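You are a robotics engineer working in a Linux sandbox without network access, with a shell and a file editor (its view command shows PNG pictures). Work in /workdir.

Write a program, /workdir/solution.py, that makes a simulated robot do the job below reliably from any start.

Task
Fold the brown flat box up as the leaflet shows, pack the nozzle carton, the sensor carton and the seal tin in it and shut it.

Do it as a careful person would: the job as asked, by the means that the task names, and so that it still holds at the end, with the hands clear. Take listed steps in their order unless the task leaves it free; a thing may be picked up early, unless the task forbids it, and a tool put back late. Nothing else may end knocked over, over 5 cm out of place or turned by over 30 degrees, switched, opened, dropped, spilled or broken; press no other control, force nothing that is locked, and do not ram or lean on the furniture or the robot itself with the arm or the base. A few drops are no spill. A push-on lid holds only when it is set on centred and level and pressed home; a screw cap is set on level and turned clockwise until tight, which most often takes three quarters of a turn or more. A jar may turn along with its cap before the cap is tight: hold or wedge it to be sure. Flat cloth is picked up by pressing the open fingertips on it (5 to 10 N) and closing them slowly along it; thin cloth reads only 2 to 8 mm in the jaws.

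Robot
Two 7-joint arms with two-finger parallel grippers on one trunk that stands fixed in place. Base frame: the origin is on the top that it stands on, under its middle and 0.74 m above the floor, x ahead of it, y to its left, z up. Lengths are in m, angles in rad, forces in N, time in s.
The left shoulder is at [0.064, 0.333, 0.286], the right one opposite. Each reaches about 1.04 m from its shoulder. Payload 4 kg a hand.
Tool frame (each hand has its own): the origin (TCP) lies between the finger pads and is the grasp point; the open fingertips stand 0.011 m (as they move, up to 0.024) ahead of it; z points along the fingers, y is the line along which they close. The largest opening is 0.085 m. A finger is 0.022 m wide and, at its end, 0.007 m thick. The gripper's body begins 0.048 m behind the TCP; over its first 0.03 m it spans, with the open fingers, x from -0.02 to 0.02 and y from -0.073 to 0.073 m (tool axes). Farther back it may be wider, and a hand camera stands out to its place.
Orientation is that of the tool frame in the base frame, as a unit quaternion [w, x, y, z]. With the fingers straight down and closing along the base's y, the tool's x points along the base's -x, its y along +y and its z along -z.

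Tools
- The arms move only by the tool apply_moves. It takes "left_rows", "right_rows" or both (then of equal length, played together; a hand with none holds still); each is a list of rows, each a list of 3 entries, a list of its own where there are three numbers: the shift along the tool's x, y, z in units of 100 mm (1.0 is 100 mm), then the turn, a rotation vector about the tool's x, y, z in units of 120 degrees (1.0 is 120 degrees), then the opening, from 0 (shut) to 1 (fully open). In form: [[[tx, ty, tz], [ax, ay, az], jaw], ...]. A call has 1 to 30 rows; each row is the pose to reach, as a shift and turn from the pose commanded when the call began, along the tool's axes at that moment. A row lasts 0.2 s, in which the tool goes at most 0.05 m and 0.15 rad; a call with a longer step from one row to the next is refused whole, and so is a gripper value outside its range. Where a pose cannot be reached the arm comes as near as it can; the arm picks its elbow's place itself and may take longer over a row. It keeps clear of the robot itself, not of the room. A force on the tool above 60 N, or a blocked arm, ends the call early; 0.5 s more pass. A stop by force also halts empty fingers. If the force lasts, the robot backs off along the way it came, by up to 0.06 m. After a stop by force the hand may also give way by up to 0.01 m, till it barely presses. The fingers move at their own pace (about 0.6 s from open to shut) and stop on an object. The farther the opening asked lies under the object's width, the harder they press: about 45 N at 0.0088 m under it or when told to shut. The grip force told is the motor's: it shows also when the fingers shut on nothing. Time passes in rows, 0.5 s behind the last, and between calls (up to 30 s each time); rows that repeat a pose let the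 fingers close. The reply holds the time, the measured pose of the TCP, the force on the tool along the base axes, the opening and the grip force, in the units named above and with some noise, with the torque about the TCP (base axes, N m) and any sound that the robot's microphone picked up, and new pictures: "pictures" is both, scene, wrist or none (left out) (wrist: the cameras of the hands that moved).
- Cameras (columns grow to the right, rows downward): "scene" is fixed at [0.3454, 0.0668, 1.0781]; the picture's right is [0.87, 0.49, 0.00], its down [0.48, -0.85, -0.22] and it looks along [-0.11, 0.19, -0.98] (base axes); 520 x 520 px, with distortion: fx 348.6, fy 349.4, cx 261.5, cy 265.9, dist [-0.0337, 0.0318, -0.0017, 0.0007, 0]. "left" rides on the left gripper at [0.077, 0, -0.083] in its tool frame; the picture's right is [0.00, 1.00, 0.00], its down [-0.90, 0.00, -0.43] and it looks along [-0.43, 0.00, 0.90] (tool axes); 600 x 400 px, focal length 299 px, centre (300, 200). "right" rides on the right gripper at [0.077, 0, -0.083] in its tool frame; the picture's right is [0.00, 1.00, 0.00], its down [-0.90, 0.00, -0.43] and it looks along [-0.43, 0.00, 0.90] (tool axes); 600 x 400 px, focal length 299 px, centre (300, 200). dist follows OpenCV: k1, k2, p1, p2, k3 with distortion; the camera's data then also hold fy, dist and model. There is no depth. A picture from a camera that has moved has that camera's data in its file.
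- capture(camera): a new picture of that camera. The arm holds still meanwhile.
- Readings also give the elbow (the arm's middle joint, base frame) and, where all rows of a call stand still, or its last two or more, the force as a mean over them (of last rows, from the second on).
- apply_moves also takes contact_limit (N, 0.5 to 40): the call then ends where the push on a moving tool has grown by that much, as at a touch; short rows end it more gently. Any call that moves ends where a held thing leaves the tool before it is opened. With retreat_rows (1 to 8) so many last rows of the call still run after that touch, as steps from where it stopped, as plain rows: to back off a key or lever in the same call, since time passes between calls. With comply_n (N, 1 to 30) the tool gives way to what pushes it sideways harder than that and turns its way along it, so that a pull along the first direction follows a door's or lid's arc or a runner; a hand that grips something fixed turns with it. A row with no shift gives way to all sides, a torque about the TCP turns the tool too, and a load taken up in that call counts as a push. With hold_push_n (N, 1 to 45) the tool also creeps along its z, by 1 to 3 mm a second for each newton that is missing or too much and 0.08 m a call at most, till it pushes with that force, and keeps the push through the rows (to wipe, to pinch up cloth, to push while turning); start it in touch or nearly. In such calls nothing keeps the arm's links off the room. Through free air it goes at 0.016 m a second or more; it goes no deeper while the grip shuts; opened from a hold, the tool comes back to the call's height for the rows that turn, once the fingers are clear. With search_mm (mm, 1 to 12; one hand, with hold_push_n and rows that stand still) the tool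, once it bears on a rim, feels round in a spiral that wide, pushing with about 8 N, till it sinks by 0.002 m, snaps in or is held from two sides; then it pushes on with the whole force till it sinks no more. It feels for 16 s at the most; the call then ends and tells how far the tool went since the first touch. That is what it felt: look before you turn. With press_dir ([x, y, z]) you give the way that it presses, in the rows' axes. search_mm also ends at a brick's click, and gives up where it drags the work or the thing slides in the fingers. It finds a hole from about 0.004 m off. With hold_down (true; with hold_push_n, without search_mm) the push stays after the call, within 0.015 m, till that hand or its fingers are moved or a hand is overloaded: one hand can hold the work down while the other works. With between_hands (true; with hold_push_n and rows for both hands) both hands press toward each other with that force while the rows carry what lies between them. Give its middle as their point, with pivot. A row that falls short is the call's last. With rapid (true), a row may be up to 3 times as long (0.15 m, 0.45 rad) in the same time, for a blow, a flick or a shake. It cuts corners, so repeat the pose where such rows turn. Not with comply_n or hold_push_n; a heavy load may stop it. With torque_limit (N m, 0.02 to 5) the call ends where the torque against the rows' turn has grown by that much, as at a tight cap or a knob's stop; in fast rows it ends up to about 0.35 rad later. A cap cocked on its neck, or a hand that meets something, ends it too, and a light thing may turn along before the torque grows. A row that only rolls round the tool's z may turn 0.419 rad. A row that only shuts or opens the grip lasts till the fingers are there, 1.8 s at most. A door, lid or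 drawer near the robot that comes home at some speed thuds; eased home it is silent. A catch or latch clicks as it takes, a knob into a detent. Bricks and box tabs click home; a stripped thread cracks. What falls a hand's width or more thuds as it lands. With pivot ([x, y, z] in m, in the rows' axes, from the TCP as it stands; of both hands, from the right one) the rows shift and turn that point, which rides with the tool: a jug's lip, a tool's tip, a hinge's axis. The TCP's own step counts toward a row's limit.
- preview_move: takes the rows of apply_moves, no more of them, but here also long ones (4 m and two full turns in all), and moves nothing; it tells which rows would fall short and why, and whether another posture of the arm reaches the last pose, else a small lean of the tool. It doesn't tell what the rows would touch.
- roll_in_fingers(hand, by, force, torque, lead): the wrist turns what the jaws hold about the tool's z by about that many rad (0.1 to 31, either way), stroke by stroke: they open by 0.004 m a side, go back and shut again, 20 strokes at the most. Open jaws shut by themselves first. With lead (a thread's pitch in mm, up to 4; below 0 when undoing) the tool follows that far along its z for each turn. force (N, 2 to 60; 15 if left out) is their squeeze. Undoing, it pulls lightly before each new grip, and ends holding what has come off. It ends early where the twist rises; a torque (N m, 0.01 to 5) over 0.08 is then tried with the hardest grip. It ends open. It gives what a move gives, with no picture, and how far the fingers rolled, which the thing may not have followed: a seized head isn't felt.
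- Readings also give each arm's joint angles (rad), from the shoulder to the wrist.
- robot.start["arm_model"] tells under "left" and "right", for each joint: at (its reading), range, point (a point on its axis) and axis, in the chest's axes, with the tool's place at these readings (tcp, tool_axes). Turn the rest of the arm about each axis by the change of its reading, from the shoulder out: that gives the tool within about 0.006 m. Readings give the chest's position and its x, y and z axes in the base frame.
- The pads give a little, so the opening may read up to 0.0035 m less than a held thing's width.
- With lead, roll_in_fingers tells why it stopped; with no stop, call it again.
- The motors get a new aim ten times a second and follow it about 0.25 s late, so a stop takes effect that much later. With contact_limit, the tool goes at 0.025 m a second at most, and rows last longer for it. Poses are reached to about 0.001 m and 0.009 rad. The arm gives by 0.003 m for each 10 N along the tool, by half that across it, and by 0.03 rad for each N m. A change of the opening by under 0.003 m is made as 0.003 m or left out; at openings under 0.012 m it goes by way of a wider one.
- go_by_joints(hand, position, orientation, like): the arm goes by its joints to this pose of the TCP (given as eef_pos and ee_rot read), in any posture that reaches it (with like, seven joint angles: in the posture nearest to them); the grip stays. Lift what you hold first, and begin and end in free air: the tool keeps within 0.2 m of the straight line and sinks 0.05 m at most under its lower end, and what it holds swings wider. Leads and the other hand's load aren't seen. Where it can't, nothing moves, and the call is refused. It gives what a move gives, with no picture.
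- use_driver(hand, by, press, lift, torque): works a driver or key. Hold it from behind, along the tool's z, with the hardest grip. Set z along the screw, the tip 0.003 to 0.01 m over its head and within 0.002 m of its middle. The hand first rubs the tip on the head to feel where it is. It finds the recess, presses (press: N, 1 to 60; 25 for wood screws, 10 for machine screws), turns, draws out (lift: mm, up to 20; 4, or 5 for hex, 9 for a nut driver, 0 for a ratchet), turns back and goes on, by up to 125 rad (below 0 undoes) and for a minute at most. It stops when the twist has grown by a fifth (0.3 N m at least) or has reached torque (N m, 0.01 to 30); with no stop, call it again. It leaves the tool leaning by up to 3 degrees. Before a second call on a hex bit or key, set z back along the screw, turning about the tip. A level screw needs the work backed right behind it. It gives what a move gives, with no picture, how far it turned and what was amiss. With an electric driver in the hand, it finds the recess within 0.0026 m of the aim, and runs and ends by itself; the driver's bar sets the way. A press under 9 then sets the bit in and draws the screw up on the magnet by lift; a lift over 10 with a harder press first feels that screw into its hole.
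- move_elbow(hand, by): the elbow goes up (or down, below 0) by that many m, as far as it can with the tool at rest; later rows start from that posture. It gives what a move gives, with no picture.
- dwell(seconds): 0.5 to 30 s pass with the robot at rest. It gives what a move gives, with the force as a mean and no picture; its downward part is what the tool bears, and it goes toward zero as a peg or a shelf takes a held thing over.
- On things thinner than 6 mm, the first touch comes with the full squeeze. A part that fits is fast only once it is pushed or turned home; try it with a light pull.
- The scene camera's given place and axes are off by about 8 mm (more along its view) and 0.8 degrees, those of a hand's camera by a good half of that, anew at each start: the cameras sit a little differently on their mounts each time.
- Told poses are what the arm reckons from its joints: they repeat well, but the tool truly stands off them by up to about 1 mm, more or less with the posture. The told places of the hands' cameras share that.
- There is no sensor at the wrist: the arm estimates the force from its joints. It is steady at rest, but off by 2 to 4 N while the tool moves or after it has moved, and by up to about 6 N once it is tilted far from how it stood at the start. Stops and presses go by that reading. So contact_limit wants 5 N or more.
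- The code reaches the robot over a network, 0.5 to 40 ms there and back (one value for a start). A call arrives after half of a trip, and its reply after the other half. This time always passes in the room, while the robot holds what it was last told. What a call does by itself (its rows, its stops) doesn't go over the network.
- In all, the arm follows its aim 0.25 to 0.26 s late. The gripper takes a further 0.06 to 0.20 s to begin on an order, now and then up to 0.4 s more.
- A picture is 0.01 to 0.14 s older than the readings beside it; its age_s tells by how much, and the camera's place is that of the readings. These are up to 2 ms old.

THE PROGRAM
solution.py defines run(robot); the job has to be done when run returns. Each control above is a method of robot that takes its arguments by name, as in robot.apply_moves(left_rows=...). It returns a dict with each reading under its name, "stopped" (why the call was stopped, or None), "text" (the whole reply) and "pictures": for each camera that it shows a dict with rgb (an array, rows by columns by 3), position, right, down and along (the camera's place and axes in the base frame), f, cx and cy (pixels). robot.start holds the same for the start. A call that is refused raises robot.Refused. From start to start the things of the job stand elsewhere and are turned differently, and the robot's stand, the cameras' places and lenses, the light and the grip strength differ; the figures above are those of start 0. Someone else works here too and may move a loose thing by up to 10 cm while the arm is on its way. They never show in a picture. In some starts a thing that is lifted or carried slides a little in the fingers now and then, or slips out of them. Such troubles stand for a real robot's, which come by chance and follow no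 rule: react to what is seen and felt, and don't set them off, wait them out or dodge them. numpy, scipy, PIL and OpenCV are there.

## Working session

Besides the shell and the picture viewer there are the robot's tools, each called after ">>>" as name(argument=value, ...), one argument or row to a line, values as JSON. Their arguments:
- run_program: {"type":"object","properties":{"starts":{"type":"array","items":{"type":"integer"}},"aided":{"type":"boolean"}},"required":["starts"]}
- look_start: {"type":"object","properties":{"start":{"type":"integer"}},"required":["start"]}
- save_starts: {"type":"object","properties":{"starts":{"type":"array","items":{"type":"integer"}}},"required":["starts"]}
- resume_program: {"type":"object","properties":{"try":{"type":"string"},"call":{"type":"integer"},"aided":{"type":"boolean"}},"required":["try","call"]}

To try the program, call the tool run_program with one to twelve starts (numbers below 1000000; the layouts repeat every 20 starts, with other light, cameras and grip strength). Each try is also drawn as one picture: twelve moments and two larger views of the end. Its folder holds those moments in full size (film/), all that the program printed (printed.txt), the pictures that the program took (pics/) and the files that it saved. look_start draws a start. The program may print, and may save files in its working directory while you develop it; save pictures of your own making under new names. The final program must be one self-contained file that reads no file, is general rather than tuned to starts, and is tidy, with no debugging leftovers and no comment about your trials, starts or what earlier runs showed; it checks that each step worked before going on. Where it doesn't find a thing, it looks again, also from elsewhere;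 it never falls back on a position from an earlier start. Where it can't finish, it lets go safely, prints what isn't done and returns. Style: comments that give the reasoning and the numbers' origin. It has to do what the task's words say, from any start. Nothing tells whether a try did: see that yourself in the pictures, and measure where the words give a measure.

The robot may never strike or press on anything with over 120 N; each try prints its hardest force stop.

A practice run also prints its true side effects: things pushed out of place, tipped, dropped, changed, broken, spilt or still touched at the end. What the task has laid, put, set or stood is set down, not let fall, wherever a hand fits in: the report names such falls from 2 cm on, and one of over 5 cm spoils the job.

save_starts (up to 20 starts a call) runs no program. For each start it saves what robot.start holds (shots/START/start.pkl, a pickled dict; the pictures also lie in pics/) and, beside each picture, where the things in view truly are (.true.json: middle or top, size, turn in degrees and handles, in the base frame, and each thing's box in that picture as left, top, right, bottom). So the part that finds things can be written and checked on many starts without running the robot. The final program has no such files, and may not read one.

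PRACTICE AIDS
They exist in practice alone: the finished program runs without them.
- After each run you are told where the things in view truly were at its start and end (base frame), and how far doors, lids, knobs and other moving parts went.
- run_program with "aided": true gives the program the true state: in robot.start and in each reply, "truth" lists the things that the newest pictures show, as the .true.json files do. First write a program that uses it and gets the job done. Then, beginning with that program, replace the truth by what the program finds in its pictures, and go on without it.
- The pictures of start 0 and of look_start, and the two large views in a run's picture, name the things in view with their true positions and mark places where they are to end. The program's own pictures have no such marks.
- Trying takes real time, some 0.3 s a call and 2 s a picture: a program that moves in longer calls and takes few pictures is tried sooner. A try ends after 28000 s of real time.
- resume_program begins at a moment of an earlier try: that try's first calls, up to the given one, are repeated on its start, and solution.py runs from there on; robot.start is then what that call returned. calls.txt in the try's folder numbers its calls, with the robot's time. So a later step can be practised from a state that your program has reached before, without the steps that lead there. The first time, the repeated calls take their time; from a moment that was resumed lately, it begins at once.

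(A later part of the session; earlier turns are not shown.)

View /tmp/edge.png

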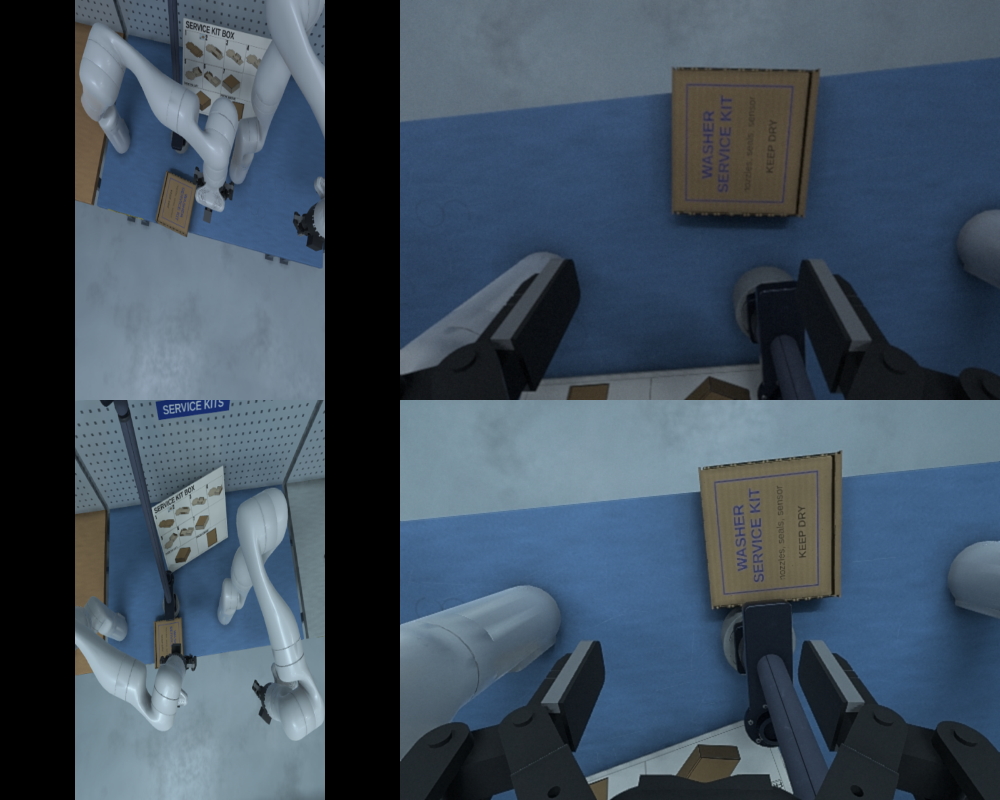

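>>> run_program(
  starts=[86,89,96],
)

```text
start 86: the program ran to its end; ended at 1087 s after 540 calls; force stops 0; side effects: none; picture: runs/085_start86/film.png
truly, at the start (base frame, m): brown flat box middle [0.155, 0.162, 0.002], turned 179.0 degrees; nozzle carton middle [0.274, 0.38, 0.01], turned 118.0 degrees; brown flat box inside top [0.155, 0.16, 0.003], turned 179.0 degrees; sensor carton middle [0.027, -0.197, 0.01], turned 17.0 degrees; seal tin middle [0.191, 0.504, 0.01], turned -48.0 degrees; leaflet middle [0.476, 0.032, 0.133], turned -89.0 degrees; brown flat box left back ear middle [0.265, 0.054, 0.002], turned to 0.0 degrees (shut 90.0, open 0.0); brown flat box left lid wing middle [0.253, -0.05, 0.002], turned to 0.0 degrees (shut 90.0, open 0.0); brown flat box left side middle [0.266, 0.16, 0.002], turned to 0.0 degrees (shut 90.0, open 0.0); brown flat box back wall middle [0.154, 0.055, 0.002], turned to -0.0 degrees (shut 90.0, open 0.0); brown flat box lid middle [0.152, -0.046, 0.002], turned to 0.0 degrees (shut 90.0, open 0.0); brown flat box lid flap middle [0.151, -0.142, 0.002], turned to 0.0 degrees (shut 90.0, open 0.0); brown flat box left front ear middle [0.268, 0.268, 0.002], turned to -0.0 degrees (shut 90.0, open 0.0)
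truly, at the end (base frame, m): brown flat box back wall middle [0.25, -0.033, 0.026], turned to 87.8 degrees (shut 90.0, open 0.0); brown flat box lid middle [0.251, 0.043, 0.051], turned to 92.0 degrees (shut 90.0, open 0.0); leaflet middle [0.476, 0.032, 0.133], turned -89.0 degrees; brown flat box left lid wing middle [0.333, 0.046, 0.032], turned to 89.9 degrees (shut 90.0, open 0.0); brown flat box left side middle [0.337, 0.049, 0.026], turned to 91.4 degrees (shut 90.0, open 0.0); brown flat box right lid wing middle [0.171, 0.047, 0.032], turned to 95.9 degrees (shut 90.0, open 0.0); brown flat box wall top middle [0.251, 0.128, 0.051], turned to 81.5 degrees (shut 90.0, open 0.0); brown flat box right side middle [0.165, 0.05, 0.026], turned to 90.8 degrees (shut 90.0, open 0.0); brown flat box inner wall middle [0.251, 0.125, 0.027], turned to 97.5 degrees (shut 90.0, open 0.0); brown flat box front wall middle [0.251, 0.132, 0.026], turned to 89.5 degrees (shut 90.0, open 0.0)
truly, parts that move: brown flat box left back ear turns from 90 (shut) to 0 (open) degrees: 0 at the start, -78.9 to 162.7 on the way, 93.8 at the end; brown flat box left lid wing turns from 90 (shut) to 0 (open) degrees: 0 at the start, 0 to 154.5 on the way, 89.9 at the end; brown flat box left side turns from 90 (shut) to 0 (open) degrees: 0 at the start, 0 to 161.1 on the way, 91.4 at the end; brown flat box back wall turns from 90 (shut) to 0 (open) degrees: -0 at the start, -0.3 to 90.7 on the way, 87.8 at the end; brown flat box lid turns from 90 (shut) to 0 (open) degrees: 0 at the start, -0.3 to 92 on the way, 92 at the end; brown flat box lid flap turns from 90 (shut) to 0 (open) degrees: 0 at the start, -0.1 to 117.6 on the way, 87.7 at the end; brown flat box left front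 ear turns from 90 (shut) to 0 (open) degrees: -0 at the start, -78.9 to 163.8 on the way, 89.6 at the end; brown flat box inner wall turns from 90 (shut) to 0 (open) degrees: 0 at the start, 0 to 109.7 on the way, 97.5 at the end
The box is folded, packed and shut.

start 89: the program ran to its end; ended at 1321 s after 695 calls; force stops 0; side effects: none; picture: runs/085_start89/film.png
truly, at the start (base frame, m): brown flat box middle [0.153, -0.007, 0.002], turned -173.0 degrees; nozzle carton middle [0.187, 0.333, 0.01], turned -164.0 degrees; brown flat box inside top [0.153, -0.009, 0.003], turned -173.0 degrees; sensor carton middle [0.31, -0.507, 0.01], turned 53.0 degrees; seal tin middle [0.104, 0.237, 0.01], turned -148.0 degrees; leaflet middle [0.439, 0.006, 0.133], turned -87.0 degrees; brown flat box left front ear middle [0.251, 0.113, 0.002], turned to -0.0 degrees (shut 90.0, open 0.0); brown flat box left back ear middle [0.275, -0.099, 0.002], turned to 0.0 degrees (shut 90.0, open 0.0); brown flat box left lid wing middle [0.277, -0.204, 0.002], turned to 0.0 degrees (shut 90.0, open 0.0); brown flat box left side middle [0.264, 0.006, 0.002], turned to 0.0 degrees (shut 90.0, open 0.0); brown flat box inner wall middle [0.135, 0.154, 0.002], turned to 0.0 degrees (shut 90.0, open 0.0); brown flat box wall top middle [0.138, 0.126, 0.002], turned to -0.0 degrees (shut 90.0, open 0.0); brown flat box front wall middle [0.141, 0.099, 0.002], turned to -0.0 degrees (shut 90.0, open 0.0); brown flat box lid middle [0.177, -0.213, 0.002], turned to 0.0 degrees (shut 90.0, open 0.0); brown flat box back wall middle [0.165, -0.112, 0.002], turned to -0.0 degrees (shut 90.0, open 0.0); brown flat box lid flap middle [0.188, -0.309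, 0.002], turned to 0.0 degrees (shut 90.0, open 0.0)
truly, at the end (base frame, m): brown flat box inside top [0.171, -0.029, 0.003], turned -173.0 degrees; brown flat box lid middle [0.172, -0.034, 0.047], turned to 94.4 degrees (shut 90.0, open 0.0); brown flat box back wall middle [0.181, -0.109, 0.026], turned to 88.0 degrees (shut 90.0, open 0.0); brown flat box left lid wing middle [0.252, -0.021, 0.028], turned to 93.2 degrees (shut 90.0, open 0.0); brown flat box left side middle [0.256, -0.016, 0.026], turned to 91.3 degrees (shut 90.0, open 0.0); leaflet middle [0.439, 0.006, 0.133], turned -87.0 degrees; brown flat box wall top middle [0.161, 0.051, 0.051], turned to 81.0 degrees (shut 90.0, open 0.0); brown flat box right lid wing middle [0.092, -0.042, 0.028], turned to 95.7 degrees (shut 90.0, open 0.0); brown flat box right side middle [0.085, -0.038, 0.026], turned to 90.5 degrees (shut 90.0, open 0.0); brown flat box inner wall middle [0.161, 0.047, 0.027], turned to 98.0 degrees (shut 90.0, open 0.0); brown flat box lid flap middle [0.162, 0.043, 0.024], turned to 85.4 degrees (shut 90.0, open 0.0); brown flat box front wall middle [0.16, 0.054, 0.026], turned to 89.5 degrees (shut 90.0, open 0.0)
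truly, parts that move: brown flat box left front ear turns from 90 (shut) to 0 (open) degrees: -0 at the start, -76.9 to 160.6 on the way, 89.6 at the end; brown flat box left back ear turns from 90 (shut) to 0 (open) degrees: 0 at the start, -76.9 to 158.1 on the way, 91 at the end; brown flat box left lid wing turns from 90 (shut) to 0 (open) degrees: 0 at the start, 0 to 159.7 on the way, 93.2 at the end; brown flat box left side turns from 90 (shut) to 0 (open) degrees: 0 at the start, 0 to 160.5 on the way, 91.3 at the end; brown flat box inner wall turns from 90 (shut) to 0 (open) degrees: 0 at the start, 0 to 109.8 on the way, 98 at the end; brown flat box wall top turns from 90 (shut) to 0 (open) degrees: -0 at the start, -0.1 to 97.4 on the way, 81 at the end; brown flat box front wall turns from 90 (shut) to 0 (open) degrees: -0 at the start, -0.1 to 90.5 on the way, 89.5 at the end; brown flat box lid turns from 90 (shut) to 0 (open) degrees: 0 at the start, -0.5 to 94.4 on the way, 94.4 at the end
The box is folded, packed and shut.

start 96: the program ran to its end; ended at 1264 s after 636 calls; force stops 1, the hardest at 60 N; side effects: none; picture: runs/085_start96/film.png
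truly, at the start (base frame, m): brown flat box middle [0.161, -0.041, 0.002], turned -179.0 degrees; nozzle carton middle [0.252, 0.228, 0.01], turned -94.0 degrees; brown flat box inside top [0.161, -0.043, 0.003], turned -179.0 degrees; sensor carton middle [0.209, -0.514, 0.01], turned 145.0 degrees; seal tin middle [0.158, 0.241, 0.01], turned 38.0 degrees; leaflet middle [0.393, -0.276, 0.133], turned -95.0 degrees; brown flat box left lid wing middle [0.266, -0.25, 0.002], turned to 0.0 degrees (shut 90.0, open 0.0); brown flat box left back ear middle [0.274, -0.145, 0.002], turned to 0.0 degrees (shut 90.0, open 0.0); brown flat box left front ear middle [0.27, 0.068, 0.002], turned to -0.0 degrees (shut 90.0, open 0.0); brown flat box left side middle [0.272, -0.039, 0.002], turned to 0.0 degrees (shut 90.0, open 0.0); brown flat box lid flap middle [0.167, -0.345, 0.002], turned to 0.0 degrees (shut 90.0, open 0.0); brown flat box lid middle [0.165, -0.248, 0.002], turned to 0.0 degrees (shut 90.0, open 0.0)
truly, at the end (base frame, m): brown flat box middle [0.216, -0.052, 0.002], turned -180.0 degrees; leaflet middle [0.393, -0.276, 0.133], turned -95.0 degrees; brown flat box back wall middle [0.217, -0.134, 0.026], turned to 87.8 degrees (shut 90.0, open 0.0); brown flat box lid middle [0.216, -0.058, 0.051], turned to 91.9 degrees (shut 90.0, open 0.0); brown flat box left lid wing middle [0.297, -0.055, 0.032], turned to 94.1 degrees (shut 90.0, open 0.0); brown flat box left side middle [0.303, -0.051, 0.026], turned to 89.9 degrees (shut 90.0, open 0.0); brown flat box right lid wing middle [0.136, -0.055, 0.032], turned to 93.2 degrees (shut 90.0, open 0.0); brown flat box right side middle [0.13, -0.052, 0.026], turned to 90.8 degrees (shut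 90.0, open 0.0); brown flat box wall top middle [0.216, 0.027, 0.051], turned to 81.2 degrees (shut 90.0, open 0.0); brown flat box lid flap middle [0.216, 0.019, 0.031], turned to 87.8 degrees (shut 90.0, open 0.0); brown flat box inner wall middle [0.216, 0.023, 0.027], turned to 97.9 degrees (shut 90.0, open 0.0); brown flat box front wall middle [0.216, 0.03, 0.026], turned to 89.5 degrees (shut 90.0, open 0.0)
truly, parts that move: brown flat box left lid wing turns from 90 (shut) to 0 (open) degrees: 0 at the start, 0 to 160.8 on the way, 94.1 at the end; brown flat box left back ear turns from 90 (shut) to 0 (open) degrees: 0 at the start, -78.1 to 164.7 on the way, 93.1 at the end; brown flat box left front ear turns from 90 (shut) to 0 (open) degrees: -0 at the start, -78.1 to 162.5 on the way, 89.6 at the end; brown flat box left side turns from 90 (shut) to 0 (open) degrees: 0 at the start, 0 to 160.7 on the way, 89.9 at the end; brown flat box lid flap turns from 90 (shut) to 0 (open) degrees: 0 at the start, -0.1 to 114.8 on the way, 87.8 at the end; brown flat box lid turns from 90 (shut) to 0 (open) degrees: 0 at the start, -0.5 to 91.9 on the way, 91.9 at the end; brown flat box inner wall turns from 90 (shut) to 0 (open) degrees: 0 at the start, 0 to 108.7 on the way, 97.9 at the end; brown flat box wall top turns from 90 (shut) to 0 (open) degrees: -0 at the start, -0.1 to 96.6 on the way, 81.2 at the end
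Looking again: stopped in row 23 (left hand): the force on the tool passed its limit at 60 N (the readings are from after the stop).
The box is folded, packed and shut.
```

```bash
cd /workdir; grep -n -i -E "stop|force" runs/085_start96/calls.txt | head; head -3 runs/085_start96/calls.txt; awk '{print $4}' runs/085_start96/calls.txt | sort | uniq -c; grep -n -i -E "stop|force" runs/084_start124/calls.txt | head -5; ls runs/085_start96/film; grep -n "OVERHANG" src/*.py; python dev/mont.py 085
```

```text
1 1.0 s apply_moves
2 1.7 s apply_moves
3 3.9 s move_elbow
    476 apply_moves
     91 capture
     17 dwell
      3 go_by_joints
     49 move_elbow
00_0s.png
01_35s.png
02_73s.png
03_115s.png
04_183s.png
05_276s.png
06_439s.png
07_616s.png
08_800s.png
09_936s.png
10_1097s.png
11_1264s.png
src/c_plan.py:323:                   self.on_bench(placed(place, PANELS["base"].outline)).min() + OVERHANG]
src/c_plan.py:327:OVERHANG = 0.03  # the base may stand out over the bench's edge by a sixth of its width
```

View /workdir/runs/085_start96/film.png

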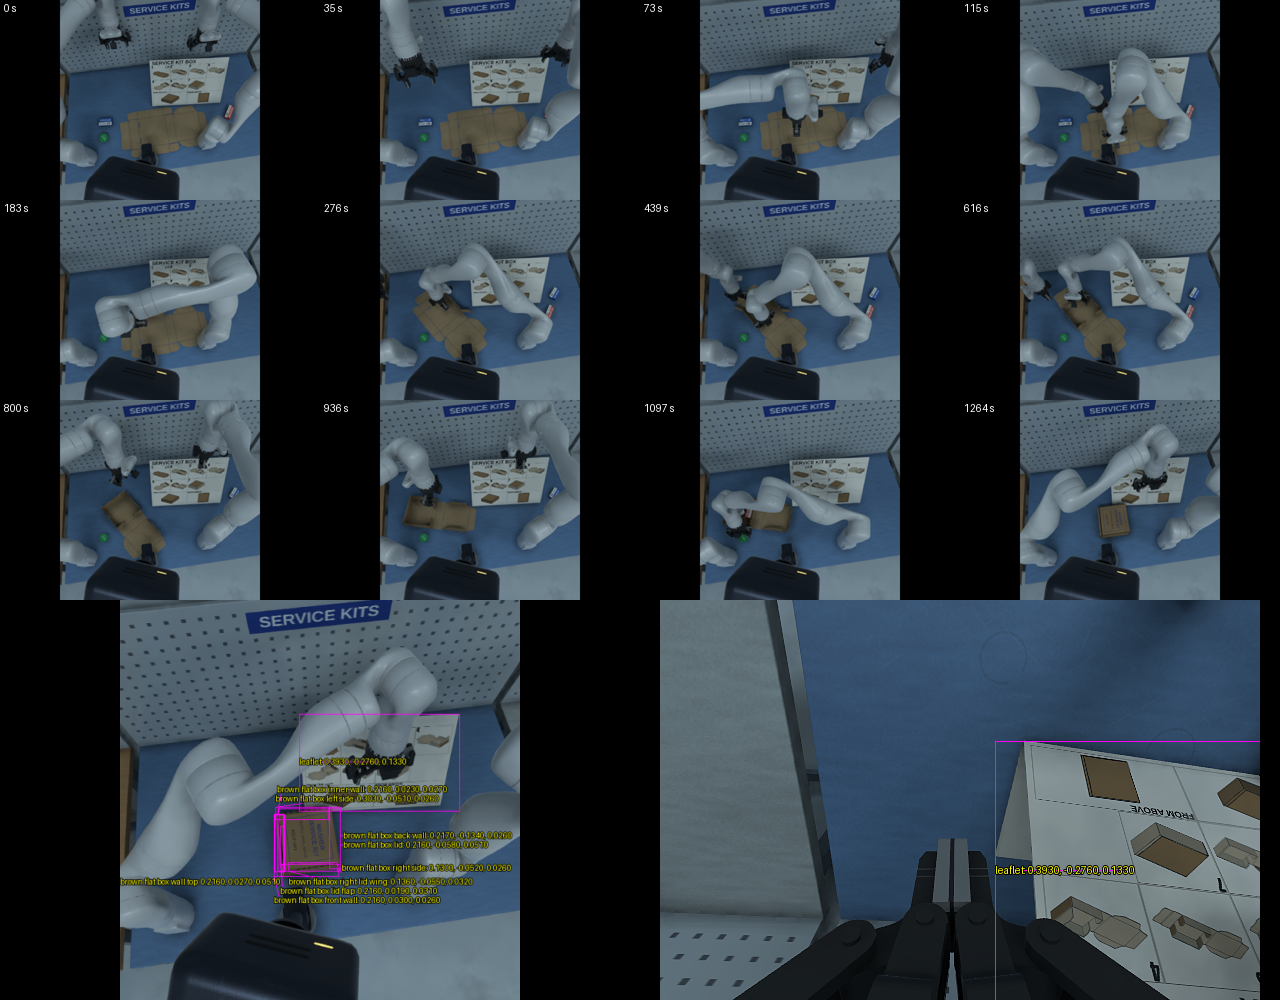

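View /tmp/mont_085.png

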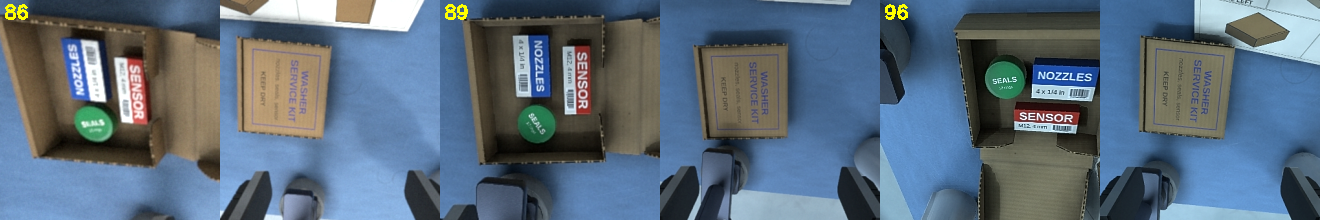

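>>> run_program(
  starts=[101,102,105,108,110,113,117,119,127,129,136,126],
)

```text
start 101: the program ran to its end; ended at 1222 s after 609 calls; force stops 0; side effects: none; picture: runs/086_start101/film.png
truly, at the start (base frame, m): brown flat box middle [0.157, -0.115, 0.002], turned 172.0 degrees; nozzle carton middle [0.138, 0.181, 0.01], turned -83.0 degrees; brown flat box inside top [0.157, -0.117, 0.003], turned 172.0 degrees; sensor carton middle [0.113, -0.604, 0.01], turned -140.0 degrees; seal tin middle [0.224, 0.233, 0.01], turned 17.0 degrees; leaflet middle [0.478, -0.135, 0.133], turned -93.0 degrees; brown flat box left front ear middle [0.282, -0.024, 0.002], turned to -0.0 degrees (shut 90.0, open 0.0); brown flat box left side middle [0.267, -0.13, 0.002], turned to 0.0 degrees (shut 90.0, open 0.0); brown flat box wall top middle [0.175, 0.018, 0.002], turned to -0.0 degrees (shut 90.0, open 0.0); brown flat box inner wall middle [0.179, 0.045, 0.002], turned to 0.0 degrees (shut 90.0, open 0.0); brown flat box front wall middle [0.172, -0.01, 0.002], turned to -0.0 degrees (shut 90.0, open 0.0); brown flat box left back ear middle [0.253, -0.235, 0.002], turned to 0.0 degrees (shut 90.0, open 0.0); brown flat box right front ear middle [0.062, 0.006, 0.002], turned to -0.0 degrees (shut 90.0, open 0.0); brown flat box back wall middle [0.143, -0.22, 0.002], turned to -0.0 degrees (shut 90.0, open 0.0); brown flat box right side middle [0.047, -0.1, 0.002], turned to 0.0 degrees (shut 90.0, open 0.0); brown flat box left lid wing middle [0.229, -0.337, 0.002], turned to 0.0 degrees (shut 90.0, open 0.0)
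truly, at the end (base frame, m): brown flat box inside top [0.275, -0.08, 0.003], turned 180.0 degrees; brown flat box lid middle [0.275, -0.085, 0.051], turned to 92.4 degrees (shut 90.0, open 0.0); brown flat box right lid wing middle [0.195, -0.082, 0.032], turned to 95.7 degrees (shut 90.0, open 0.0); brown flat box right side middle [0.188, -0.078, 0.026], turned to 90.0 degrees (shut 90.0, open 0.0); brown flat box wall top middle [0.275, 0.001, 0.051], turned to 81.5 degrees (shut 90.0, open 0.0); brown flat box back wall middle [0.275, -0.161, 0.026], turned to 87.6 degrees (shut 90.0, open 0.0); brown flat box lid flap middle [0.275, -0.008, 0.03], turned to 87.3 degrees (shut 90.0, open 0.0); brown flat box inner wall middle [0.275, -0.003, 0.027], turned to 97.6 degrees (shut 90.0, open 0.0); brown flat box front wall middle [0.275, 0.004, 0.026], turned to 89.5 degrees (shut 90.0, open 0.0); brown flat box left lid wing middle [0.355, -0.082, 0.032], turned to 95.5 degrees (shut 90.0, open 0.0); brown flat box left side middle [0.361, -0.078, 0.026], turned to 90.3 degrees (shut 90.0, open 0.0); leaflet middle [0.478, -0.135, 0.133], turned -93.0 degrees
truly, parts that move: brown flat box left front ear turns from 90 (shut) to 0 (open) degrees: -0 at the start, -78.9 to 161 on the way, 89.6 at the end; brown flat box left side turns from 90 (shut) to 0 (open) degrees: 0 at the start, 0 to 161.2 on the way, 90.3 at the end; brown flat box wall top turns from 90 (shut) to 0 (open) degrees: -0 at the start, -0.3 to 90.8 on the way, 81.5 at the end; brown flat box inner wall turns from 90 (shut) to 0 (open) degrees: 0 at the start, 0 to 109.7 on the way, 97.6 at the end; brown flat box front wall turns from 90 (shut) to 0 (open) degrees: -0 at the start, -0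 to 90.5 on the way, 89.5 at the end; brown flat box left back ear turns from 90 (shut) to 0 (open) degrees: 0 at the start, -78.8 to 159.9 on the way, 91.9 at the end; brown flat box right front ear turns from 90 (shut) to 0 (open) degrees: -0 at the start, -77.9 to 160.5 on the way, 89.6 at the end; brown flat box back wall turns from 90 (shut) to 0 (open) degrees: -0 at the start, -0.2 to 90.6 on the way, 87.6 at the end
Looking again: stopped in row 4 (right hand): the held thing left the tool.
The box is folded, packed and shut.

start 102: the program ran to its end; ended at 1150 s after 574 calls; force stops 0; side effects: none; picture: runs/086_start102/film.png
truly, at the start (base frame, m): brown flat box middle [0.218, -0.082, 0.002], turned -4.0 degrees; nozzle carton middle [0.22, -0.401, 0.01], turned 21.0 degrees; brown flat box inside top [0.218, -0.08, 0.003], turned -4.0 degrees; sensor carton middle [0.19, 0.428, 0.01], turned -68.0 degrees; seal tin middle [0.001, -0.168, 0.01], turned 114.0 degrees; brown flat box right back ear middle [0.337, 0.015, 0.002], turned to 0.0 degrees (shut 90.0, open 0.0); brown flat box right lid wing middle [0.335, 0.12, 0.002], turned to 0.0 degrees (shut 90.0, open 0.0); brown flat box right front ear middle [0.321, -0.198, 0.002], turned to -0.0 degrees (shut 90.0, open 0.0); brown flat box right side middle [0.329, -0.091, 0.002], turned to 0.0 degrees (shut 90.0, open 0.0); brown flat box inner wall middle [0.206, -0.243, 0.002], turned to 0.0 degrees (shut 90.0, open 0.0); brown flat box wall top middle [0.208, -0.216, 0.002], turned to -0.0 degrees (shut 90.0, open 0.0); brown flat box front wall middle [0.21, -0.188, 0.002], turned to -0.0 degrees (shut 90.0, open 0.0); brown flat box back wall middle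 [0.227, 0.024, 0.002], turned to -0.0 degrees (shut 90.0, open 0.0); brown flat box lid middle [0.234, 0.125, 0.002], turned to 0.0 degrees (shut 90.0, open 0.0); brown flat box lid flap middle [0.242, 0.221, 0.002], turned to 0.0 degrees (shut 90.0, open 0.0)
truly, at the end (base frame, m): brown flat box middle [0.294, -0.028, 0.002], turned 5.0 degrees; nozzle carton middle [0.263, -0.044, 0.013], turned -175.0 degrees; brown flat box inside top [0.294, -0.027, 0.003], turned 5.0 degrees; sensor carton middle [0.28, 0.014, 0.013], turned -175.0 degrees; seal tin middle [0.342, -0.037, 0.013], turned -91.0 degrees; brown flat box right back ear middle [0.347, 0.054, 0.026], turned to 91.7 degrees (shut 90.0, open 0.0); brown flat box back wall middle [0.288, 0.054, 0.026], turned to 87.6 degrees (shut 90.0, open 0.0); brown flat box lid middle [0.294, -0.021, 0.051], turned to 92.2 degrees (shut 90.0, open 0.0); brown flat box left back ear middle [0.23, 0.044, 0.025], turned to 92.5 degrees (shut 90.0, open 0.0); brown flat box right lid wing middle [0.374, -0.018, 0.032], turned to 96.2 degrees (shut 90.0, open 0.0); brown flat box right side middle [0.381, -0.021, 0.026], turned to 89.9 degrees (shut 90.0, open 0.0); brown flat box left lid wing middle [0.214, -0.031, 0.032], turned to 94.8 degrees (shut 90.0, open 0.0); brown flat box left side middle [0.209, -0.035, 0.026], turned to 91.4 degrees (shut 90.0, open 0.0); brown flat box wall top middle [0.301, -0.107, 0.051], turned to 81.0 degrees (shut 90.0, open 0.0); brown flat box lid flap middle [0.3, -0.098, 0.031], turned to 87.5 degrees (shut 90.0, open 0.0); brown flat box inner wall middle [0.3, -0.103, 0.027], turned to 98.1 degrees (shut 90.0, open 0.0)
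truly, parts that move: brown flat box right back ear turns from 90 (shut) to 0 (open) degrees: 0 at the start, -78.8 to 161.8 on the way, 91.7 at the end; brown flat box right lid wing turns from 90 (shut) to 0 (open) degrees: 0 at the start, 0 to 164.2 on the way, 96.2 at the end; brown flat box right front ear turns from 90 (shut) to 0 (open) degrees: -0 at the start, -78.9 to 159.6 on the way, 89.6 at the end; brown flat box right side turns from 90 (shut) to 0 (open) degrees: 0 at the start, 0 to 161 on the way, 89.9 at the end; brown flat box inner wall turns from 90 (shut) to 0 (open) degrees: 0 at the start, 0 to 103.1 on the way, 98.1 at the end; brown flat box wall top turns from 90 (shut) to 0 (open) degrees: -0 at the start, -0.1 to 86.9 on the way, 81 at the end; brown flat box front wall turns from 90 (shut) to 0 (open) degrees: -0 at the start, -0.1 to 90.2 on the way, 89.5 at the end; brown flat box back wall turns from 90 (shut) to 0 (open) degrees: -0 at the start, -0.9 to 90.6 on the way, 87.6 at the end
Looking again: the nozzle carton is not in the fingers.
The box is folded, packed and shut.

start 105: the program ran to its end; ended at 1510 s after 759 calls; force stops 1, the hardest at 60 N; side effects: none; picture: runs/086_start105/film.png
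truly, at the start (base frame, m): brown flat box middle [0.085, 0.169, 0.002], turned -171.0 degrees; nozzle carton middle [0.32, 0.326, 0.01], turned 71.0 degrees; brown flat box inside top [0.086, 0.167, 0.003], turned -171.0 degrees; sensor carton middle [0.181, -0.236, 0.01], turned 10.0 degrees; seal tin middle [0.166, 0.499, 0.01], turned -145.0 degrees; leaflet middle [0.432, 0.002, 0.133], turned -108.0 degrees; brown flat box left back ear middle [0.211, 0.081, 0.002], turned to 0.0 degrees (shut 90.0, open 0.0); brown flat box left lid wing middle [0.217, -0.024, 0.002], turned to 0.0 degrees (shut 90.0, open 0.0); brown flat box left side middle [0.195, 0.186, 0.002], turned to 0.0 degrees (shut 90.0, open 0.0); brown flat box back wall middle [0.101, 0.064, 0.002], turned to -0.0 degrees (shut 90.0, open 0.0); brown flat box lid middle [0.117, -0.036, 0.002], turned to 0.0 degrees (shut 90.0, open 0.0); brown flat box left front ear middle [0.179, 0.292, 0.002], turned to -0.0 degrees (shut 90.0, open 0.0); brown flat box lid flap middle [0.131, -0.131, 0.002], turned to 0.0 degrees (shut 90.0, open 0.0)
truly, at the end (base frame, m): brown flat box middle [0.17, -0.049, 0.002], turned -173.0 degrees; brown flat box inside top [0.17, -0.05, 0.003], turned -173.0 degrees; brown flat box right lid wing middle [0.091, -0.062, 0.032], turned to 96.4 degrees (shut 90.0, open 0.0); brown flat box lid middle [0.171, -0.055, 0.051], turned to 92.3 degrees (shut 90.0, open 0.0); brown flat box right side middle [0.084, -0.059, 0.026], turned to 90.9 degrees (shut 90.0, open 0.0); brown flat box back wall middle [0.18, -0.131, 0.026], turned to 87.7 degrees (shut 90.0, open 0.0); brown flat box wall top middle [0.161, 0.029, 0.051], turned to 80.8 degrees (shut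 90.0, open 0.0); brown flat box lid flap middle [0.162, 0.021, 0.031], turned to 87.4 degrees (shut 90.0, open 0.0); brown flat box inner wall middle [0.161, 0.026, 0.027], turned to 98.2 degrees (shut 90.0, open 0.0); brown flat box front wall middle [0.16, 0.033, 0.026], turned to 89.5 degrees (shut 90.0, open 0.0); brown flat box left lid wing middle [0.25, -0.043, 0.032], turned to 94.7 degrees (shut 90.0, open 0.0); brown flat box left side middle [0.256, -0.038, 0.026], turned to 89.9 degrees (shut 90.0, open 0.0)
truly, parts that move: brown flat box left back ear turns from 90 (shut) to 0 (open) degrees: 0 at the start, -73.5 to 161.6 on the way, 92.1 at the end; brown flat box left lid wing turns from 90 (shut) to 0 (open) degrees: 0 at the start, 0 to 161.6 on the way, 94.7 at the end; brown flat box left side turns from 90 (shut) to 0 (open) degrees: 0 at the start, 0 to 160.7 on the way, 89.9 at the end; brown flat box back wall turns from 90 (shut) to 0 (open) degrees: -0 at the start, -0.4 to 90.6 on the way, 87.7 at the end; brown flat box lid turns from 90 (shut) to 0 (open) degrees: 0 at the start, -0.5 to 92.3 on the way, 92.3 at the end; brown flat box left front ear turns from 90 (shut) to 0 (open) degrees: -0 at the start, -78.1 to 162 on the way, 89.6 at the end; brown flat box lid flap turns from 90 (shut) to 0 (open) degrees: 0 at the start, 0 to 114.8 on the way, 87.4 at the end; brown flat box wall top turns from 90 (shut) to 0 (open) degrees: -0 at the start, -0.2 to 91.5 on the way, 80.8 at the end
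Looking again: stopped in row 2 (left hand): the force on the tool passed its limit at 60 N (the readings are from after the stop).
The box is folded, packed and shut.

start 108: the program ran to its end; ended at 1253 s after 652 calls; force stops 0; side effects: none; picture: runs/086_start108/film.png
truly, at the start (base frame, m): brown flat box middle [0.178, -0.04, 0.002], turned 150.0 degrees; nozzle carton middle [0.153, 0.32, 0.01], turned 114.0 degrees; brown flat box inside top [0.177, -0.042, 0.003], turned 150.0 degrees; sensor carton middle [0.241, -0.569, 0.01], turned -87.0 degrees; seal tin middle [0.009, 0.16, 0.01], turned -123.0 degrees; leaflet middle [0.482, -0.116, 0.133], turned -90.0 degrees; brown flat box left front ear middle [0.328, -0.003, 0.002], turned to -0.0 degrees (shut 90.0, open 0.0); brown flat box inner wall middle [0.259, 0.099, 0.002], turned to 0.0 degrees (shut 90.0, open 0.0); brown flat box wall top middle [0.246, 0.076, 0.002], turned to -0.0 degrees (shut 90.0, open 0.0); brown flat box front wall middle [0.232, 0.052, 0.002], turned to -0.0 degrees (shut 90.0, open 0.0); brown flat box left side middle [0.274, -0.096, 0.002], turned to 0.0 degrees (shut 90.0, open 0.0); brown flat box left back ear middle [0.221, -0.187, 0.002], turned to 0.0 degrees (shut 90.0, open 0.0); brown flat box right front ear middle [0.136, 0.109, 0.002], turned to -0.0 degrees (shut 90.0, open 0.0); brown flat box left lid wing middle [0.159, -0.273, 0.002], turned to 0.0 degrees (shut 90.0, open 0.0); brown flat box right side middle [0.082, 0.016, 0.002], turned to 0.0 degrees (shut 90.0, open 0.0); brown flat box back wall middle [0.124, -0.132, 0.002], turned to -0.0 degrees (shut 90.0, open 0.0)
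truly, at the end (base frame, m): brown flat box inside top [0.274, -0.028, 0.003], turned -173.0 degrees; brown flat box lid middle [0.275, -0.033, 0.049], turned to 93.0 degrees (shut 90.0, open 0.0); leaflet middle [0.482, -0.116, 0.133], turned -90.0 degrees; brown flat box wall top middle [0.264, 0.051, 0.051], turned to 81.5 degrees (shut 90.0, open 0.0); brown flat box left lid wing middle [0.354, -0.02, 0.03], turned to 95.8 degrees (shut 90.0, open 0.0); brown flat box left side middle [0.36, -0.015, 0.026], turned to 90.6 degrees (shut 90.0, open 0.0); brown flat box back wall middle [0.285, -0.108, 0.026], turned to 87.9 degrees (shut 90.0, open 0.0); brown flat box lid flap middle [0.265, 0.043, 0.028], turned to 86.8 degrees (shut 90.0, open 0.0); brown flat box inner wall middle [0.265, 0.048, 0.027], turned to 97.5 degrees (shut 90.0, open 0.0); brown flat box front wall middle [0.264, 0.055, 0.026], turned to 89.5 degrees (shut 90.0, open 0.0); brown flat box right lid wing middle [0.195, -0.041, 0.03], turned to 94.1 degrees (shut 90.0, open 0.0); brown flat box right side middle [0.188, -0.037, 0.026], turned to 89.9 degrees (shut 90.0, open 0.0)
truly, parts that move: brown flat box left front ear turns from 90 (shut) to 0 (open) degrees: -0 at the start, -78.9 to 162.6 on the way, 89.6 at the end; brown flat box inner wall turns from 90 (shut) to 0 (open) degrees: 0 at the start, 0 to 109 on the way, 97.5 at the end; brown flat box wall top turns from 90 (shut) to 0 (open) degrees: -0 at the start, -0.3 to 97.8 on the way, 81.5 at the end; brown flat box front wall turns from 90 (shut) to 0 (open) degrees: -0 at the start, -0 to 90 on the way, 89.5 at the end; brown flat box left side turns from 90 (shut) to 0 (open) degrees: 0 at the start, 0 to 161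 on the way, 90.6 at the end; brown flat box left back ear turns from 90 (shut) to 0 (open) degrees: 0 at the start, -78.8 to 165.1 on the way, 93.9 at the end; brown flat box right front ear turns from 90 (shut) to 0 (open) degrees: -0 at the start, -75.9 to 162.4 on the way, 89.6 at the end; brown flat box left lid wing turns from 90 (shut) to 0 (open) degrees: 0 at the start, 0 to 163.6 on the way, 95.8 at the end
Looking again: a finger met something on its way down to the seal tin.
The box is folded, packed and shut.

start 110: the program ran to its end; ended at 1197 s after 555 calls; force stops 0; side effects: none; picture: runs/086_start110/film.png
truly, at the start (base frame, m): brown flat box middle [0.235, -0.313, 0.002], turned -15.0 degrees; nozzle carton middle [0.298, -0.59, 0.01], turned -105.0 degrees; brown flat box inside top [0.235, -0.311, 0.003], turned -15.0 degrees; sensor carton middle [0.218, 0.075, 0.01], turned -68.0 degrees; seal tin middle [0.142, -0.544, 0.01], turned 161.0 degrees; brown flat box right lid wing middle [0.388, -0.136, 0.002], turned to 0.0 degrees (shut 90.0, open 0.0); brown flat box lid flap middle [0.315, -0.02, 0.002], turned to 0.0 degrees (shut 90.0, open 0.0); brown flat box lid middle [0.29, -0.113, 0.002], turned to 0.0 degrees (shut 90.0, open 0.0); brown flat box right back ear middle [0.37, -0.24, 0.002], turned to 0.0 degrees (shut 90.0, open 0.0); brown flat box inner wall middle [0.192, -0.468, 0.002], turned to 0.0 degrees (shut 90.0, open 0.0); end guide middle [0.125, -1.1, 0.009], turned 87.0 degrees; brown flat box wall top middle [0.199, -0.442, 0.002], turned to -0.0 degrees (shut 90.0, open 0.0)
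truly, at the end (base frame, m): brown flat box middle [0.29, 0.022, 0.002], turned 6.0 degrees; nozzle carton middle [0.262, 0.006, 0.013], turned -175.0 degrees; brown flat box inside top [0.29, 0.024, 0.003], turned 6.0 degrees; sensor carton middle [0.271, 0.064, 0.013], turned -174.0 degrees; seal tin middle [0.336, 0.013, 0.013], turned 17.0 degrees; brown flat box lid middle [0.29, 0.029, 0.051], turned to 92.3 degrees (shut 90.0, open 0.0); brown flat box right back ear middle [0.341, 0.105, 0.026], turned to 91.6 degrees (shut 90.0, open 0.0); brown flat box right lid wing middle [0.37, 0.035, 0.032], turned to 93.6 degrees (shut 90.0, open 0.0); brown flat box back wall middle [0.282, 0.104, 0.026], turned to 87.6 degrees (shut 90.0, open 0.0); brown flat box right side middle [0.376, 0.031, 0.026], turned to 90.8 degrees (shut 90.0, open 0.0); brown flat box wall top middle [0.299, -0.056, 0.051], turned to 80.8 degrees (shut 90.0, open 0.0); brown flat box left back ear middle [0.224, 0.093, 0.025], turned to 92.0 degrees (shut 90.0, open 0.0); brown flat box lid flap middle [0.298, -0.048, 0.031], turned to 87.4 degrees (shut 90.0, open 0.0); brown flat box left lid wing middle [0.21, 0.017, 0.032], turned to 94.1 degrees (shut 90.0, open 0.0); brown flat box inner wall middle [0.298, -0.052, 0.027], turned to 98.2 degrees (shut 90.0, open 0.0); brown flat box front wall middle [0.299, -0.059, 0.026], turned to 89.5 degrees (shut 90.0, open 0.0)
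truly, parts that move: brown flat box right lid wing turns from 90 (shut) to 0 (open) degrees: 0 at the start, 0 to 160.4 on the way, 93.6 at the end; brown flat box lid flap turns from 90 (shut) to 0 (open) degrees: 0 at the start, 0 to 113.1 on the way, 87.4 at the end; brown flat box lid turns from 90 (shut) to 0 (open) degrees: 0 at the start, -0.2 to 92.3 on the way, 92.3 at the end; brown flat box right back ear turns from 90 (shut) to 0 (open) degrees: 0 at the start, -78.8 to 160.6 on the way, 91.6 at the end; brown flat box inner wall turns from 90 (shut) to 0 (open) degrees: 0 at the start, 0 to 109.9 on the way, 98.2 at the end; brown flat box wall top turns from 90 (shut) to 0 (open) degrees: -0 at the start, -0.1 to 89.7 on the way, 80.8 at the end; brown flat box right front ear turns from 90 (shut) to 0 (open) degrees: -0 at the start, -78.9 to 159.6 on the way, 89.6 at the end; brown flat box front wall turns from 90 (shut) to 0 (open) degrees: -0 at the start, -0.1 to 90.5 on the way, 89.5 at the end
Looking again: the sensor carton is not in the fingers.
The box is folded, packed and shut.

start 113: the program ran to its end; ended at 1067 s after 512 calls; force stops 0; side effects: none; picture: runs/086_start113/film.png
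truly, at the start (base frame, m): brown flat box middle [0.228, 0.067, 0.002], turned 17.0 degrees; nozzle carton middle [0.077, -0.12, 0.01], turned -156.0 degrees; brown flat box inside top [0.227, 0.069, 0.003], turned 17.0 degrees; sensor carton middle [0.315, 0.485, 0.01], turned 135.0 degrees; seal tin middle [0.265, -0.265, 0.01], turned 15.0 degrees; brown flat box right back ear middle [0.303, 0.2, 0.002], turned to 0.0 degrees (shut 90.0, open 0.0); brown flat box right lid wing middle [0.263, 0.298, 0.002], turned to 0.0 degrees (shut 90.0, open 0.0); brown flat box right side middle [0.334, 0.099, 0.002], turned to 0.0 degrees (shut 90.0, open 0.0); brown flat box right front ear middle [0.365, -0.004, 0.002], turned to -0.0 degrees (shut 90.0, open 0.0); brown flat box back wall middle [0.197, 0.169, 0.002], turned to -0.0 degrees (shut 90.0, open 0.0); brown flat box inner wall middle [0.274, -0.088, 0.002], turned to 0.0 degrees (shut 90.0, open 0.0); brown flat box wall top middle [0.266, -0.061, 0.002], turned to -0.0 degrees (shut 90.0, open 0.0); brown flat box front wall middle [0.258, -0.035, 0.002], turned to -0.0 degrees (shut 90.0, open 0.0); brown flat box lid middle [0.168, 0.265, 0.002], turned to 0.0 degrees (shut 90.0, open 0.0); brown flat box left back ear middle [0.091, 0.136, 0.002], turned to 0.0 degrees (shut 90.0, open 0.0); brown flat box left front ear middle [0.152, -0.068, 0.002], turned to -0.0 degrees (shut 90.0, open 0.0)
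truly, at the end (base frame, m): brown flat box middle [0.297, 0.025, 0.002], turned 7.0 degrees; nozzle carton middle [0.267, 0.01, 0.013], turned -173.0 degrees; brown flat box inside top [0.297, 0.027, 0.003], turned 7.0 degrees; sensor carton middle [0.278, 0.069, 0.013], turned 7.0 degrees; seal tin middle [0.343, 0.019, 0.013], turned 82.0 degrees; brown flat box lid middle [0.296, 0.032, 0.051], turned to 91.8 degrees (shut 90.0, open 0.0); brown flat box right lid wing middle [0.377, 0.039, 0.032], turned to 92.8 degrees (shut 90.0, open 0.0); brown flat box right back ear middle [0.345, 0.108, 0.025], turned to 93.3 degrees (shut 90.0, open 0.0); brown flat box right side middle [0.382, 0.036, 0.026], turned to 91.3 degrees (shut 90.0, open 0.0); brown flat box back wall middle [0.286, 0.107, 0.026], turned to 87.7 degrees (shut 90.0, open 0.0); brown flat box wall top middle [0.307, -0.053, 0.051], turned to 81.4 degrees (shut 90.0, open 0.0); brown flat box lid flap middle [0.306, -0.045, 0.032], turned to 87.9 degrees (shut 90.0, open 0.0); brown flat box left back ear middle [0.229, 0.093, 0.025], turned to 93.6 degrees (shut 90.0, open 0.0); brown flat box inner wall middle [0.306, -0.049, 0.027], turned to 97.7 degrees (shut 90.0, open 0.0); brown flat box front wall middle [0.307, -0.056, 0.026], turned to 89.5 degrees (shut 90.0, open 0.0); brown flat box left lid wing middle [0.217, 0.018, 0.032], turned to 95.5 degrees (shut 90.0, open 0.0)
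truly, parts that move: brown flat box right back ear turns from 90 (shut) to 0 (open) degrees: 0 at the start, -78.7 to 160.9 on the way, 93.3 at the end; brown flat box right lid wing turns from 90 (shut) to 0 (open) degrees: 0 at the start, 0 to 159 on the way, 92.8 at the end; brown flat box right side turns from 90 (shut) to 0 (open) degrees: 0 at the start, 0 to 160.9 on the way, 91.3 at the end; brown flat box right front ear turns from 90 (shut) to 0 (open) degrees: -0 at the start, -78.7 to 161.2 on the way, 89.6 at the end; brown flat box back wall turns from 90 (shut) to 0 (open) degrees: -0 at the start, -0.2 to 90.6 on the way, 87.7 at the end; brown flat box inner wall turns from 90 (shut) to 0 (open) degrees: 0 at the start, 0 to 110 on the way, 97.7 at the end; brown flat box wall top turns from 90 (shut) to 0 (open) degrees: -0 at the start, -0 to 91.5 on the way, 81.4 at the end; brown flat box front wall turns from 90 (shut) to 0 (open) degrees: -0 at the start, -1 to 90.5 on the way, 89.5 at the end
The box is folded, packed and shut.

start 117: the program ran to its end; ended at 1176 s after 584 calls; force stops 0; side effects: none; picture: runs/086_start117/film.png
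truly, at the start (base frame, m): brown flat box middle [0.171, 0.07, 0.002], turned 167.0 degrees; nozzle carton middle [0.308, 0.299, 0.01], turned 36.0 degrees; brown flat box inside top [0.171, 0.068, 0.003], turned 167.0 degrees; sensor carton middle [0.185, -0.435, 0.01], turned -164.0 degrees; seal tin middle [0.243, 0.417, 0.01], turned 5.0 degrees; leaflet middle [0.497, 0.003, 0.133], turned -83.0 degrees; brown flat box left side middle [0.279, 0.044, 0.002], turned to 0.0 degrees (shut 90.0, open 0.0); brown flat box left back ear middle [0.255, -0.059, 0.002], turned to 0.0 degrees (shut 90.0, open 0.0); brown flat box left front ear middle [0.304, 0.149, 0.002], turned to -0.0 degrees (shut 90.0, open 0.0); brown flat box left lid wing middle [0.221, -0.158, 0.002], turned to 0.0 degrees (shut 90.0, open 0.0); brown flat box back wall middle [0.147, -0.034, 0.002], turned to -0.0 degrees (shut 90.0, open 0.0); brown flat box front wall middle [0.196, 0.173, 0.002], turned to -0.0 degrees (shut 90.0, open 0.0); brown flat box wall top middle [0.202, 0.2, 0.002], turned to -0.0 degrees (shut 90.0, open 0.0); brown flat box lid middle [0.123, -0.132, 0.002], turned to 0.0 degrees (shut 90.0, open 0.0); brown flat box inner wall middle [0.208, 0.227, 0.002], turned to 0.0 degrees (shut 90.0, open 0.0); brown flat box right side middle [0.063, 0.095, 0.002], turned to 0.0 degrees (shut 90.0, open 0.0)
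truly, at the end (base frame, m): brown flat box inside top [0.305, -0.078, 0.003], turned -180.0 degrees; brown flat box back wall middle [0.305, -0.159, 0.026], turned to 87.9 degrees (shut 90.0, open 0.0); brown flat box lid middle [0.305, -0.083, 0.049], turned to 92.8 degrees (shut 90.0, open 0.0); brown flat box right lid wing middle [0.224, -0.081, 0.031], turned to 94.7 degrees (shut 90.0, open 0.0); brown flat box right side middle [0.218, -0.077, 0.026], turned to 90.4 degrees (shut 90.0, open 0.0); brown flat box left lid wing middle [0.386, -0.08, 0.031], turned to 93.2 degrees (shut 90.0, open 0.0); brown flat box wall top middle [0.304, 0.002, 0.051], turned to 81.5 degrees (shut 90.0, open 0.0); brown flat box left side middle [0.391, -0.076, 0.026], turned to 91.3 degrees (shut 90.0, open 0.0); brown flat box lid flap middle [0.304, -0.006, 0.028], turned to 87.0 degrees (shut 90.0, open 0.0); brown flat box inner wall middle [0.304, -0.002, 0.027], turned to 97.6 degrees (shut 90.0, open 0.0); brown flat box front wall middle [0.304, 0.005, 0.026], turned to 89.5 degrees (shut 90.0, open 0.0); leaflet middle [0.497, 0.003, 0.133], turned -83.0 degrees
truly, parts that move: brown flat box left side turns from 90 (shut) to 0 (open) degrees: 0 at the start, 0 to 159.6 on the way, 91.3 at the end; brown flat box left back ear turns from 90 (shut) to 0 (open) degrees: 0 at the start, -68 to 163.4 on the way, 94.5 at the end; brown flat box left front ear turns from 90 (shut) to 0 (open) degrees: -0 at the start, -74.5 to 162.6 on the way, 89.6 at the end; brown flat box left lid wing turns from 90 (shut) to 0 (open) degrees: 0 at the start, 0 to 159.7 on the way, 93.2 at the end; brown flat box back wall turns from 90 (shut) to 0 (open) degrees: -0 at the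 start, -0.3 to 90.7 on the way, 87.9 at the end; brown flat box front wall turns from 90 (shut) to 0 (open) degrees: -0 at the start, -0 to 90.5 on the way, 89.5 at the end; brown flat box wall top turns from 90 (shut) to 0 (open) degrees: -0 at the start, -0.1 to 97.3 on the way, 81.5 at the end; brown flat box lid turns from 90 (shut) to 0 (open) degrees: 0 at the start, -0.4 to 92.8 on the way, 92.8 at the end
The box is folded, packed and shut.

start 119: the program ran to its end; ended at 1444 s after 753 calls; force stops 0; side effects: none; picture: runs/086_start119/film.png
truly, at the start (base frame, m): brown flat box middle [0.138, 0.144, 0.002], turned -170.0 degrees; nozzle carton middle [0.234, 0.364, 0.01], turned 148.0 degrees; brown flat box inside top [0.138, 0.142, 0.003], turned -170.0 degrees; sensor carton middle [0.29, -0.267, 0.01], turned -81.0 degrees; seal tin middle [0.17, 0.496, 0.01], turned -26.0 degrees; leaflet middle [0.435, 0.078, 0.133], turned -77.0 degrees; brown flat box left back ear middle [0.266, 0.06, 0.002], turned to 0.0 degrees (shut 90.0, open 0.0); brown flat box left lid wing middle [0.274, -0.045, 0.002], turned to 0.0 degrees (shut 90.0, open 0.0); brown flat box left side middle [0.247, 0.164, 0.002], turned to 0.0 degrees (shut 90.0, open 0.0); brown flat box back wall middle [0.157, 0.039, 0.002], turned to -0.0 degrees (shut 90.0, open 0.0); brown flat box lid middle [0.175, -0.06, 0.002], turned to 0.0 degrees (shut 90.0, open 0.0); brown flat box left front ear middle [0.228, 0.269, 0.002], turned to -0.0 degrees (shut 90.0, open 0.0); brown flat box lid flap middle [0.192, -0.155, 0.002], turned to 0.0 degrees (shut 90.0, open 0.0); brown flat box front wall middle [0.119, 0.249, 0.002], turned to -0.0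 degrees (shut 90.0, open 0.0); brown flat box right back ear middle [0.047, 0.02, 0.002], turned to 0.0 degrees (shut 90.0, open 0.0); brown flat box right lid wing middle [0.076, -0.081, 0.002], turned to 0.0 degrees (shut 90.0, open 0.0)
truly, at the end (base frame, m): brown flat box back wall middle [0.186, -0.083, 0.026], turned to 87.7 degrees (shut 90.0, open 0.0); brown flat box lid middle [0.185, -0.008, 0.051], turned to 92.0 degrees (shut 90.0, open 0.0); brown flat box left lid wing middle [0.267, -0.004, 0.032], turned to 90.4 degrees (shut 90.0, open 0.0); brown flat box left side middle [0.271, 0.0, 0.026], turned to 90.6 degrees (shut 90.0, open 0.0); brown flat box right lid wing middle [0.105, -0.005, 0.032], turned to 95.6 degrees (shut 90.0, open 0.0); brown flat box right side middle [0.099, -0.001, 0.026], turned to 90.8 degrees (shut 90.0, open 0.0); brown flat box wall top middle [0.185, 0.078, 0.051], turned to 81.0 degrees (shut 90.0, open 0.0); brown flat box lid flap middle [0.185, 0.069, 0.031], turned to 87.7 degrees (shut 90.0, open 0.0); brown flat box inner wall middle [0.185, 0.074, 0.027], turned to 98.1 degrees (shut 90.0, open 0.0); brown flat box front wall middle [0.185, 0.081, 0.026], turned to 89.5 degrees (shut 90.0, open 0.0); leaflet middle [0.435, 0.078, 0.133], turned -77.0 degrees
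truly, parts that move: brown flat box left back ear turns from 90 (shut) to 0 (open) degrees: 0 at the start, -78.7 to 161.1 on the way, 92.8 at the end; brown flat box left lid wing turns from 90 (shut) to 0 (open) degrees: 0 at the start, 0 to 155.4 on the way, 90.4 at the end; brown flat box left side turns from 90 (shut) to 0 (open) degrees: 0 at the start, 0 to 160.9 on the way, 90.6 at the end; brown flat box back wall turns from 90 (shut) to 0 (open) degrees: -0 at the start, -0.3 to 90.6 on the way, 87.7 at the end; brown flat box lid turns from 90 (shut) to 0 (open) degrees: 0 at the start, -0.3 to 92 on the way, 92 at the end; brown flat box left front ear turns from 90 (shut) to 0 (open) degrees: -0 at the start, -75.2 to 161.1 on the way, 89.6 at the end; brown flat box lid flap turns from 90 (shut) to 0 (open) degrees: 0 at the start, -0.1 to 118.2 on the way, 87.7 at the end; brown flat box front wall turns from 90 (shut) to 0 (open) degrees: -0 at the start, -0 to 90.5 on the way, 89.5 at the end
Looking again: the nozzle carton is not in the fingers.
Looking again: the left hand did not reach its pose.
The box is folded, packed and shut.

start 127: the program ran to its end; ended at 1960 s after 1020 calls; force stops 0; side effects: none; picture: runs/086_start127/film.png
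truly, at the start (base frame, m): brown flat box middle [0.079, -0.152, 0.002], turned 177.0 degrees; nozzle carton middle [0.252, 0.242, 0.01], turned -10.0 degrees; brown flat box inside top [0.079, -0.154, 0.003], turned 177.0 degrees; sensor carton middle [0.145, -0.624, 0.01], turned 179.0 degrees; seal tin middle [-0.003, 0.165, 0.01], turned 97.0 degrees; leaflet middle [0.415, -0.102, 0.133], turned -72.0 degrees; brown flat box left front ear middle [0.196, -0.051, 0.002], turned to -0.0 degrees (shut 90.0, open 0.0); brown flat box left side middle [0.19, -0.158, 0.002], turned to 0.0 degrees (shut 90.0, open 0.0); brown flat box left lid wing middle [0.169, -0.367, 0.002], turned to 0.0 degrees (shut 90.0, open 0.0)
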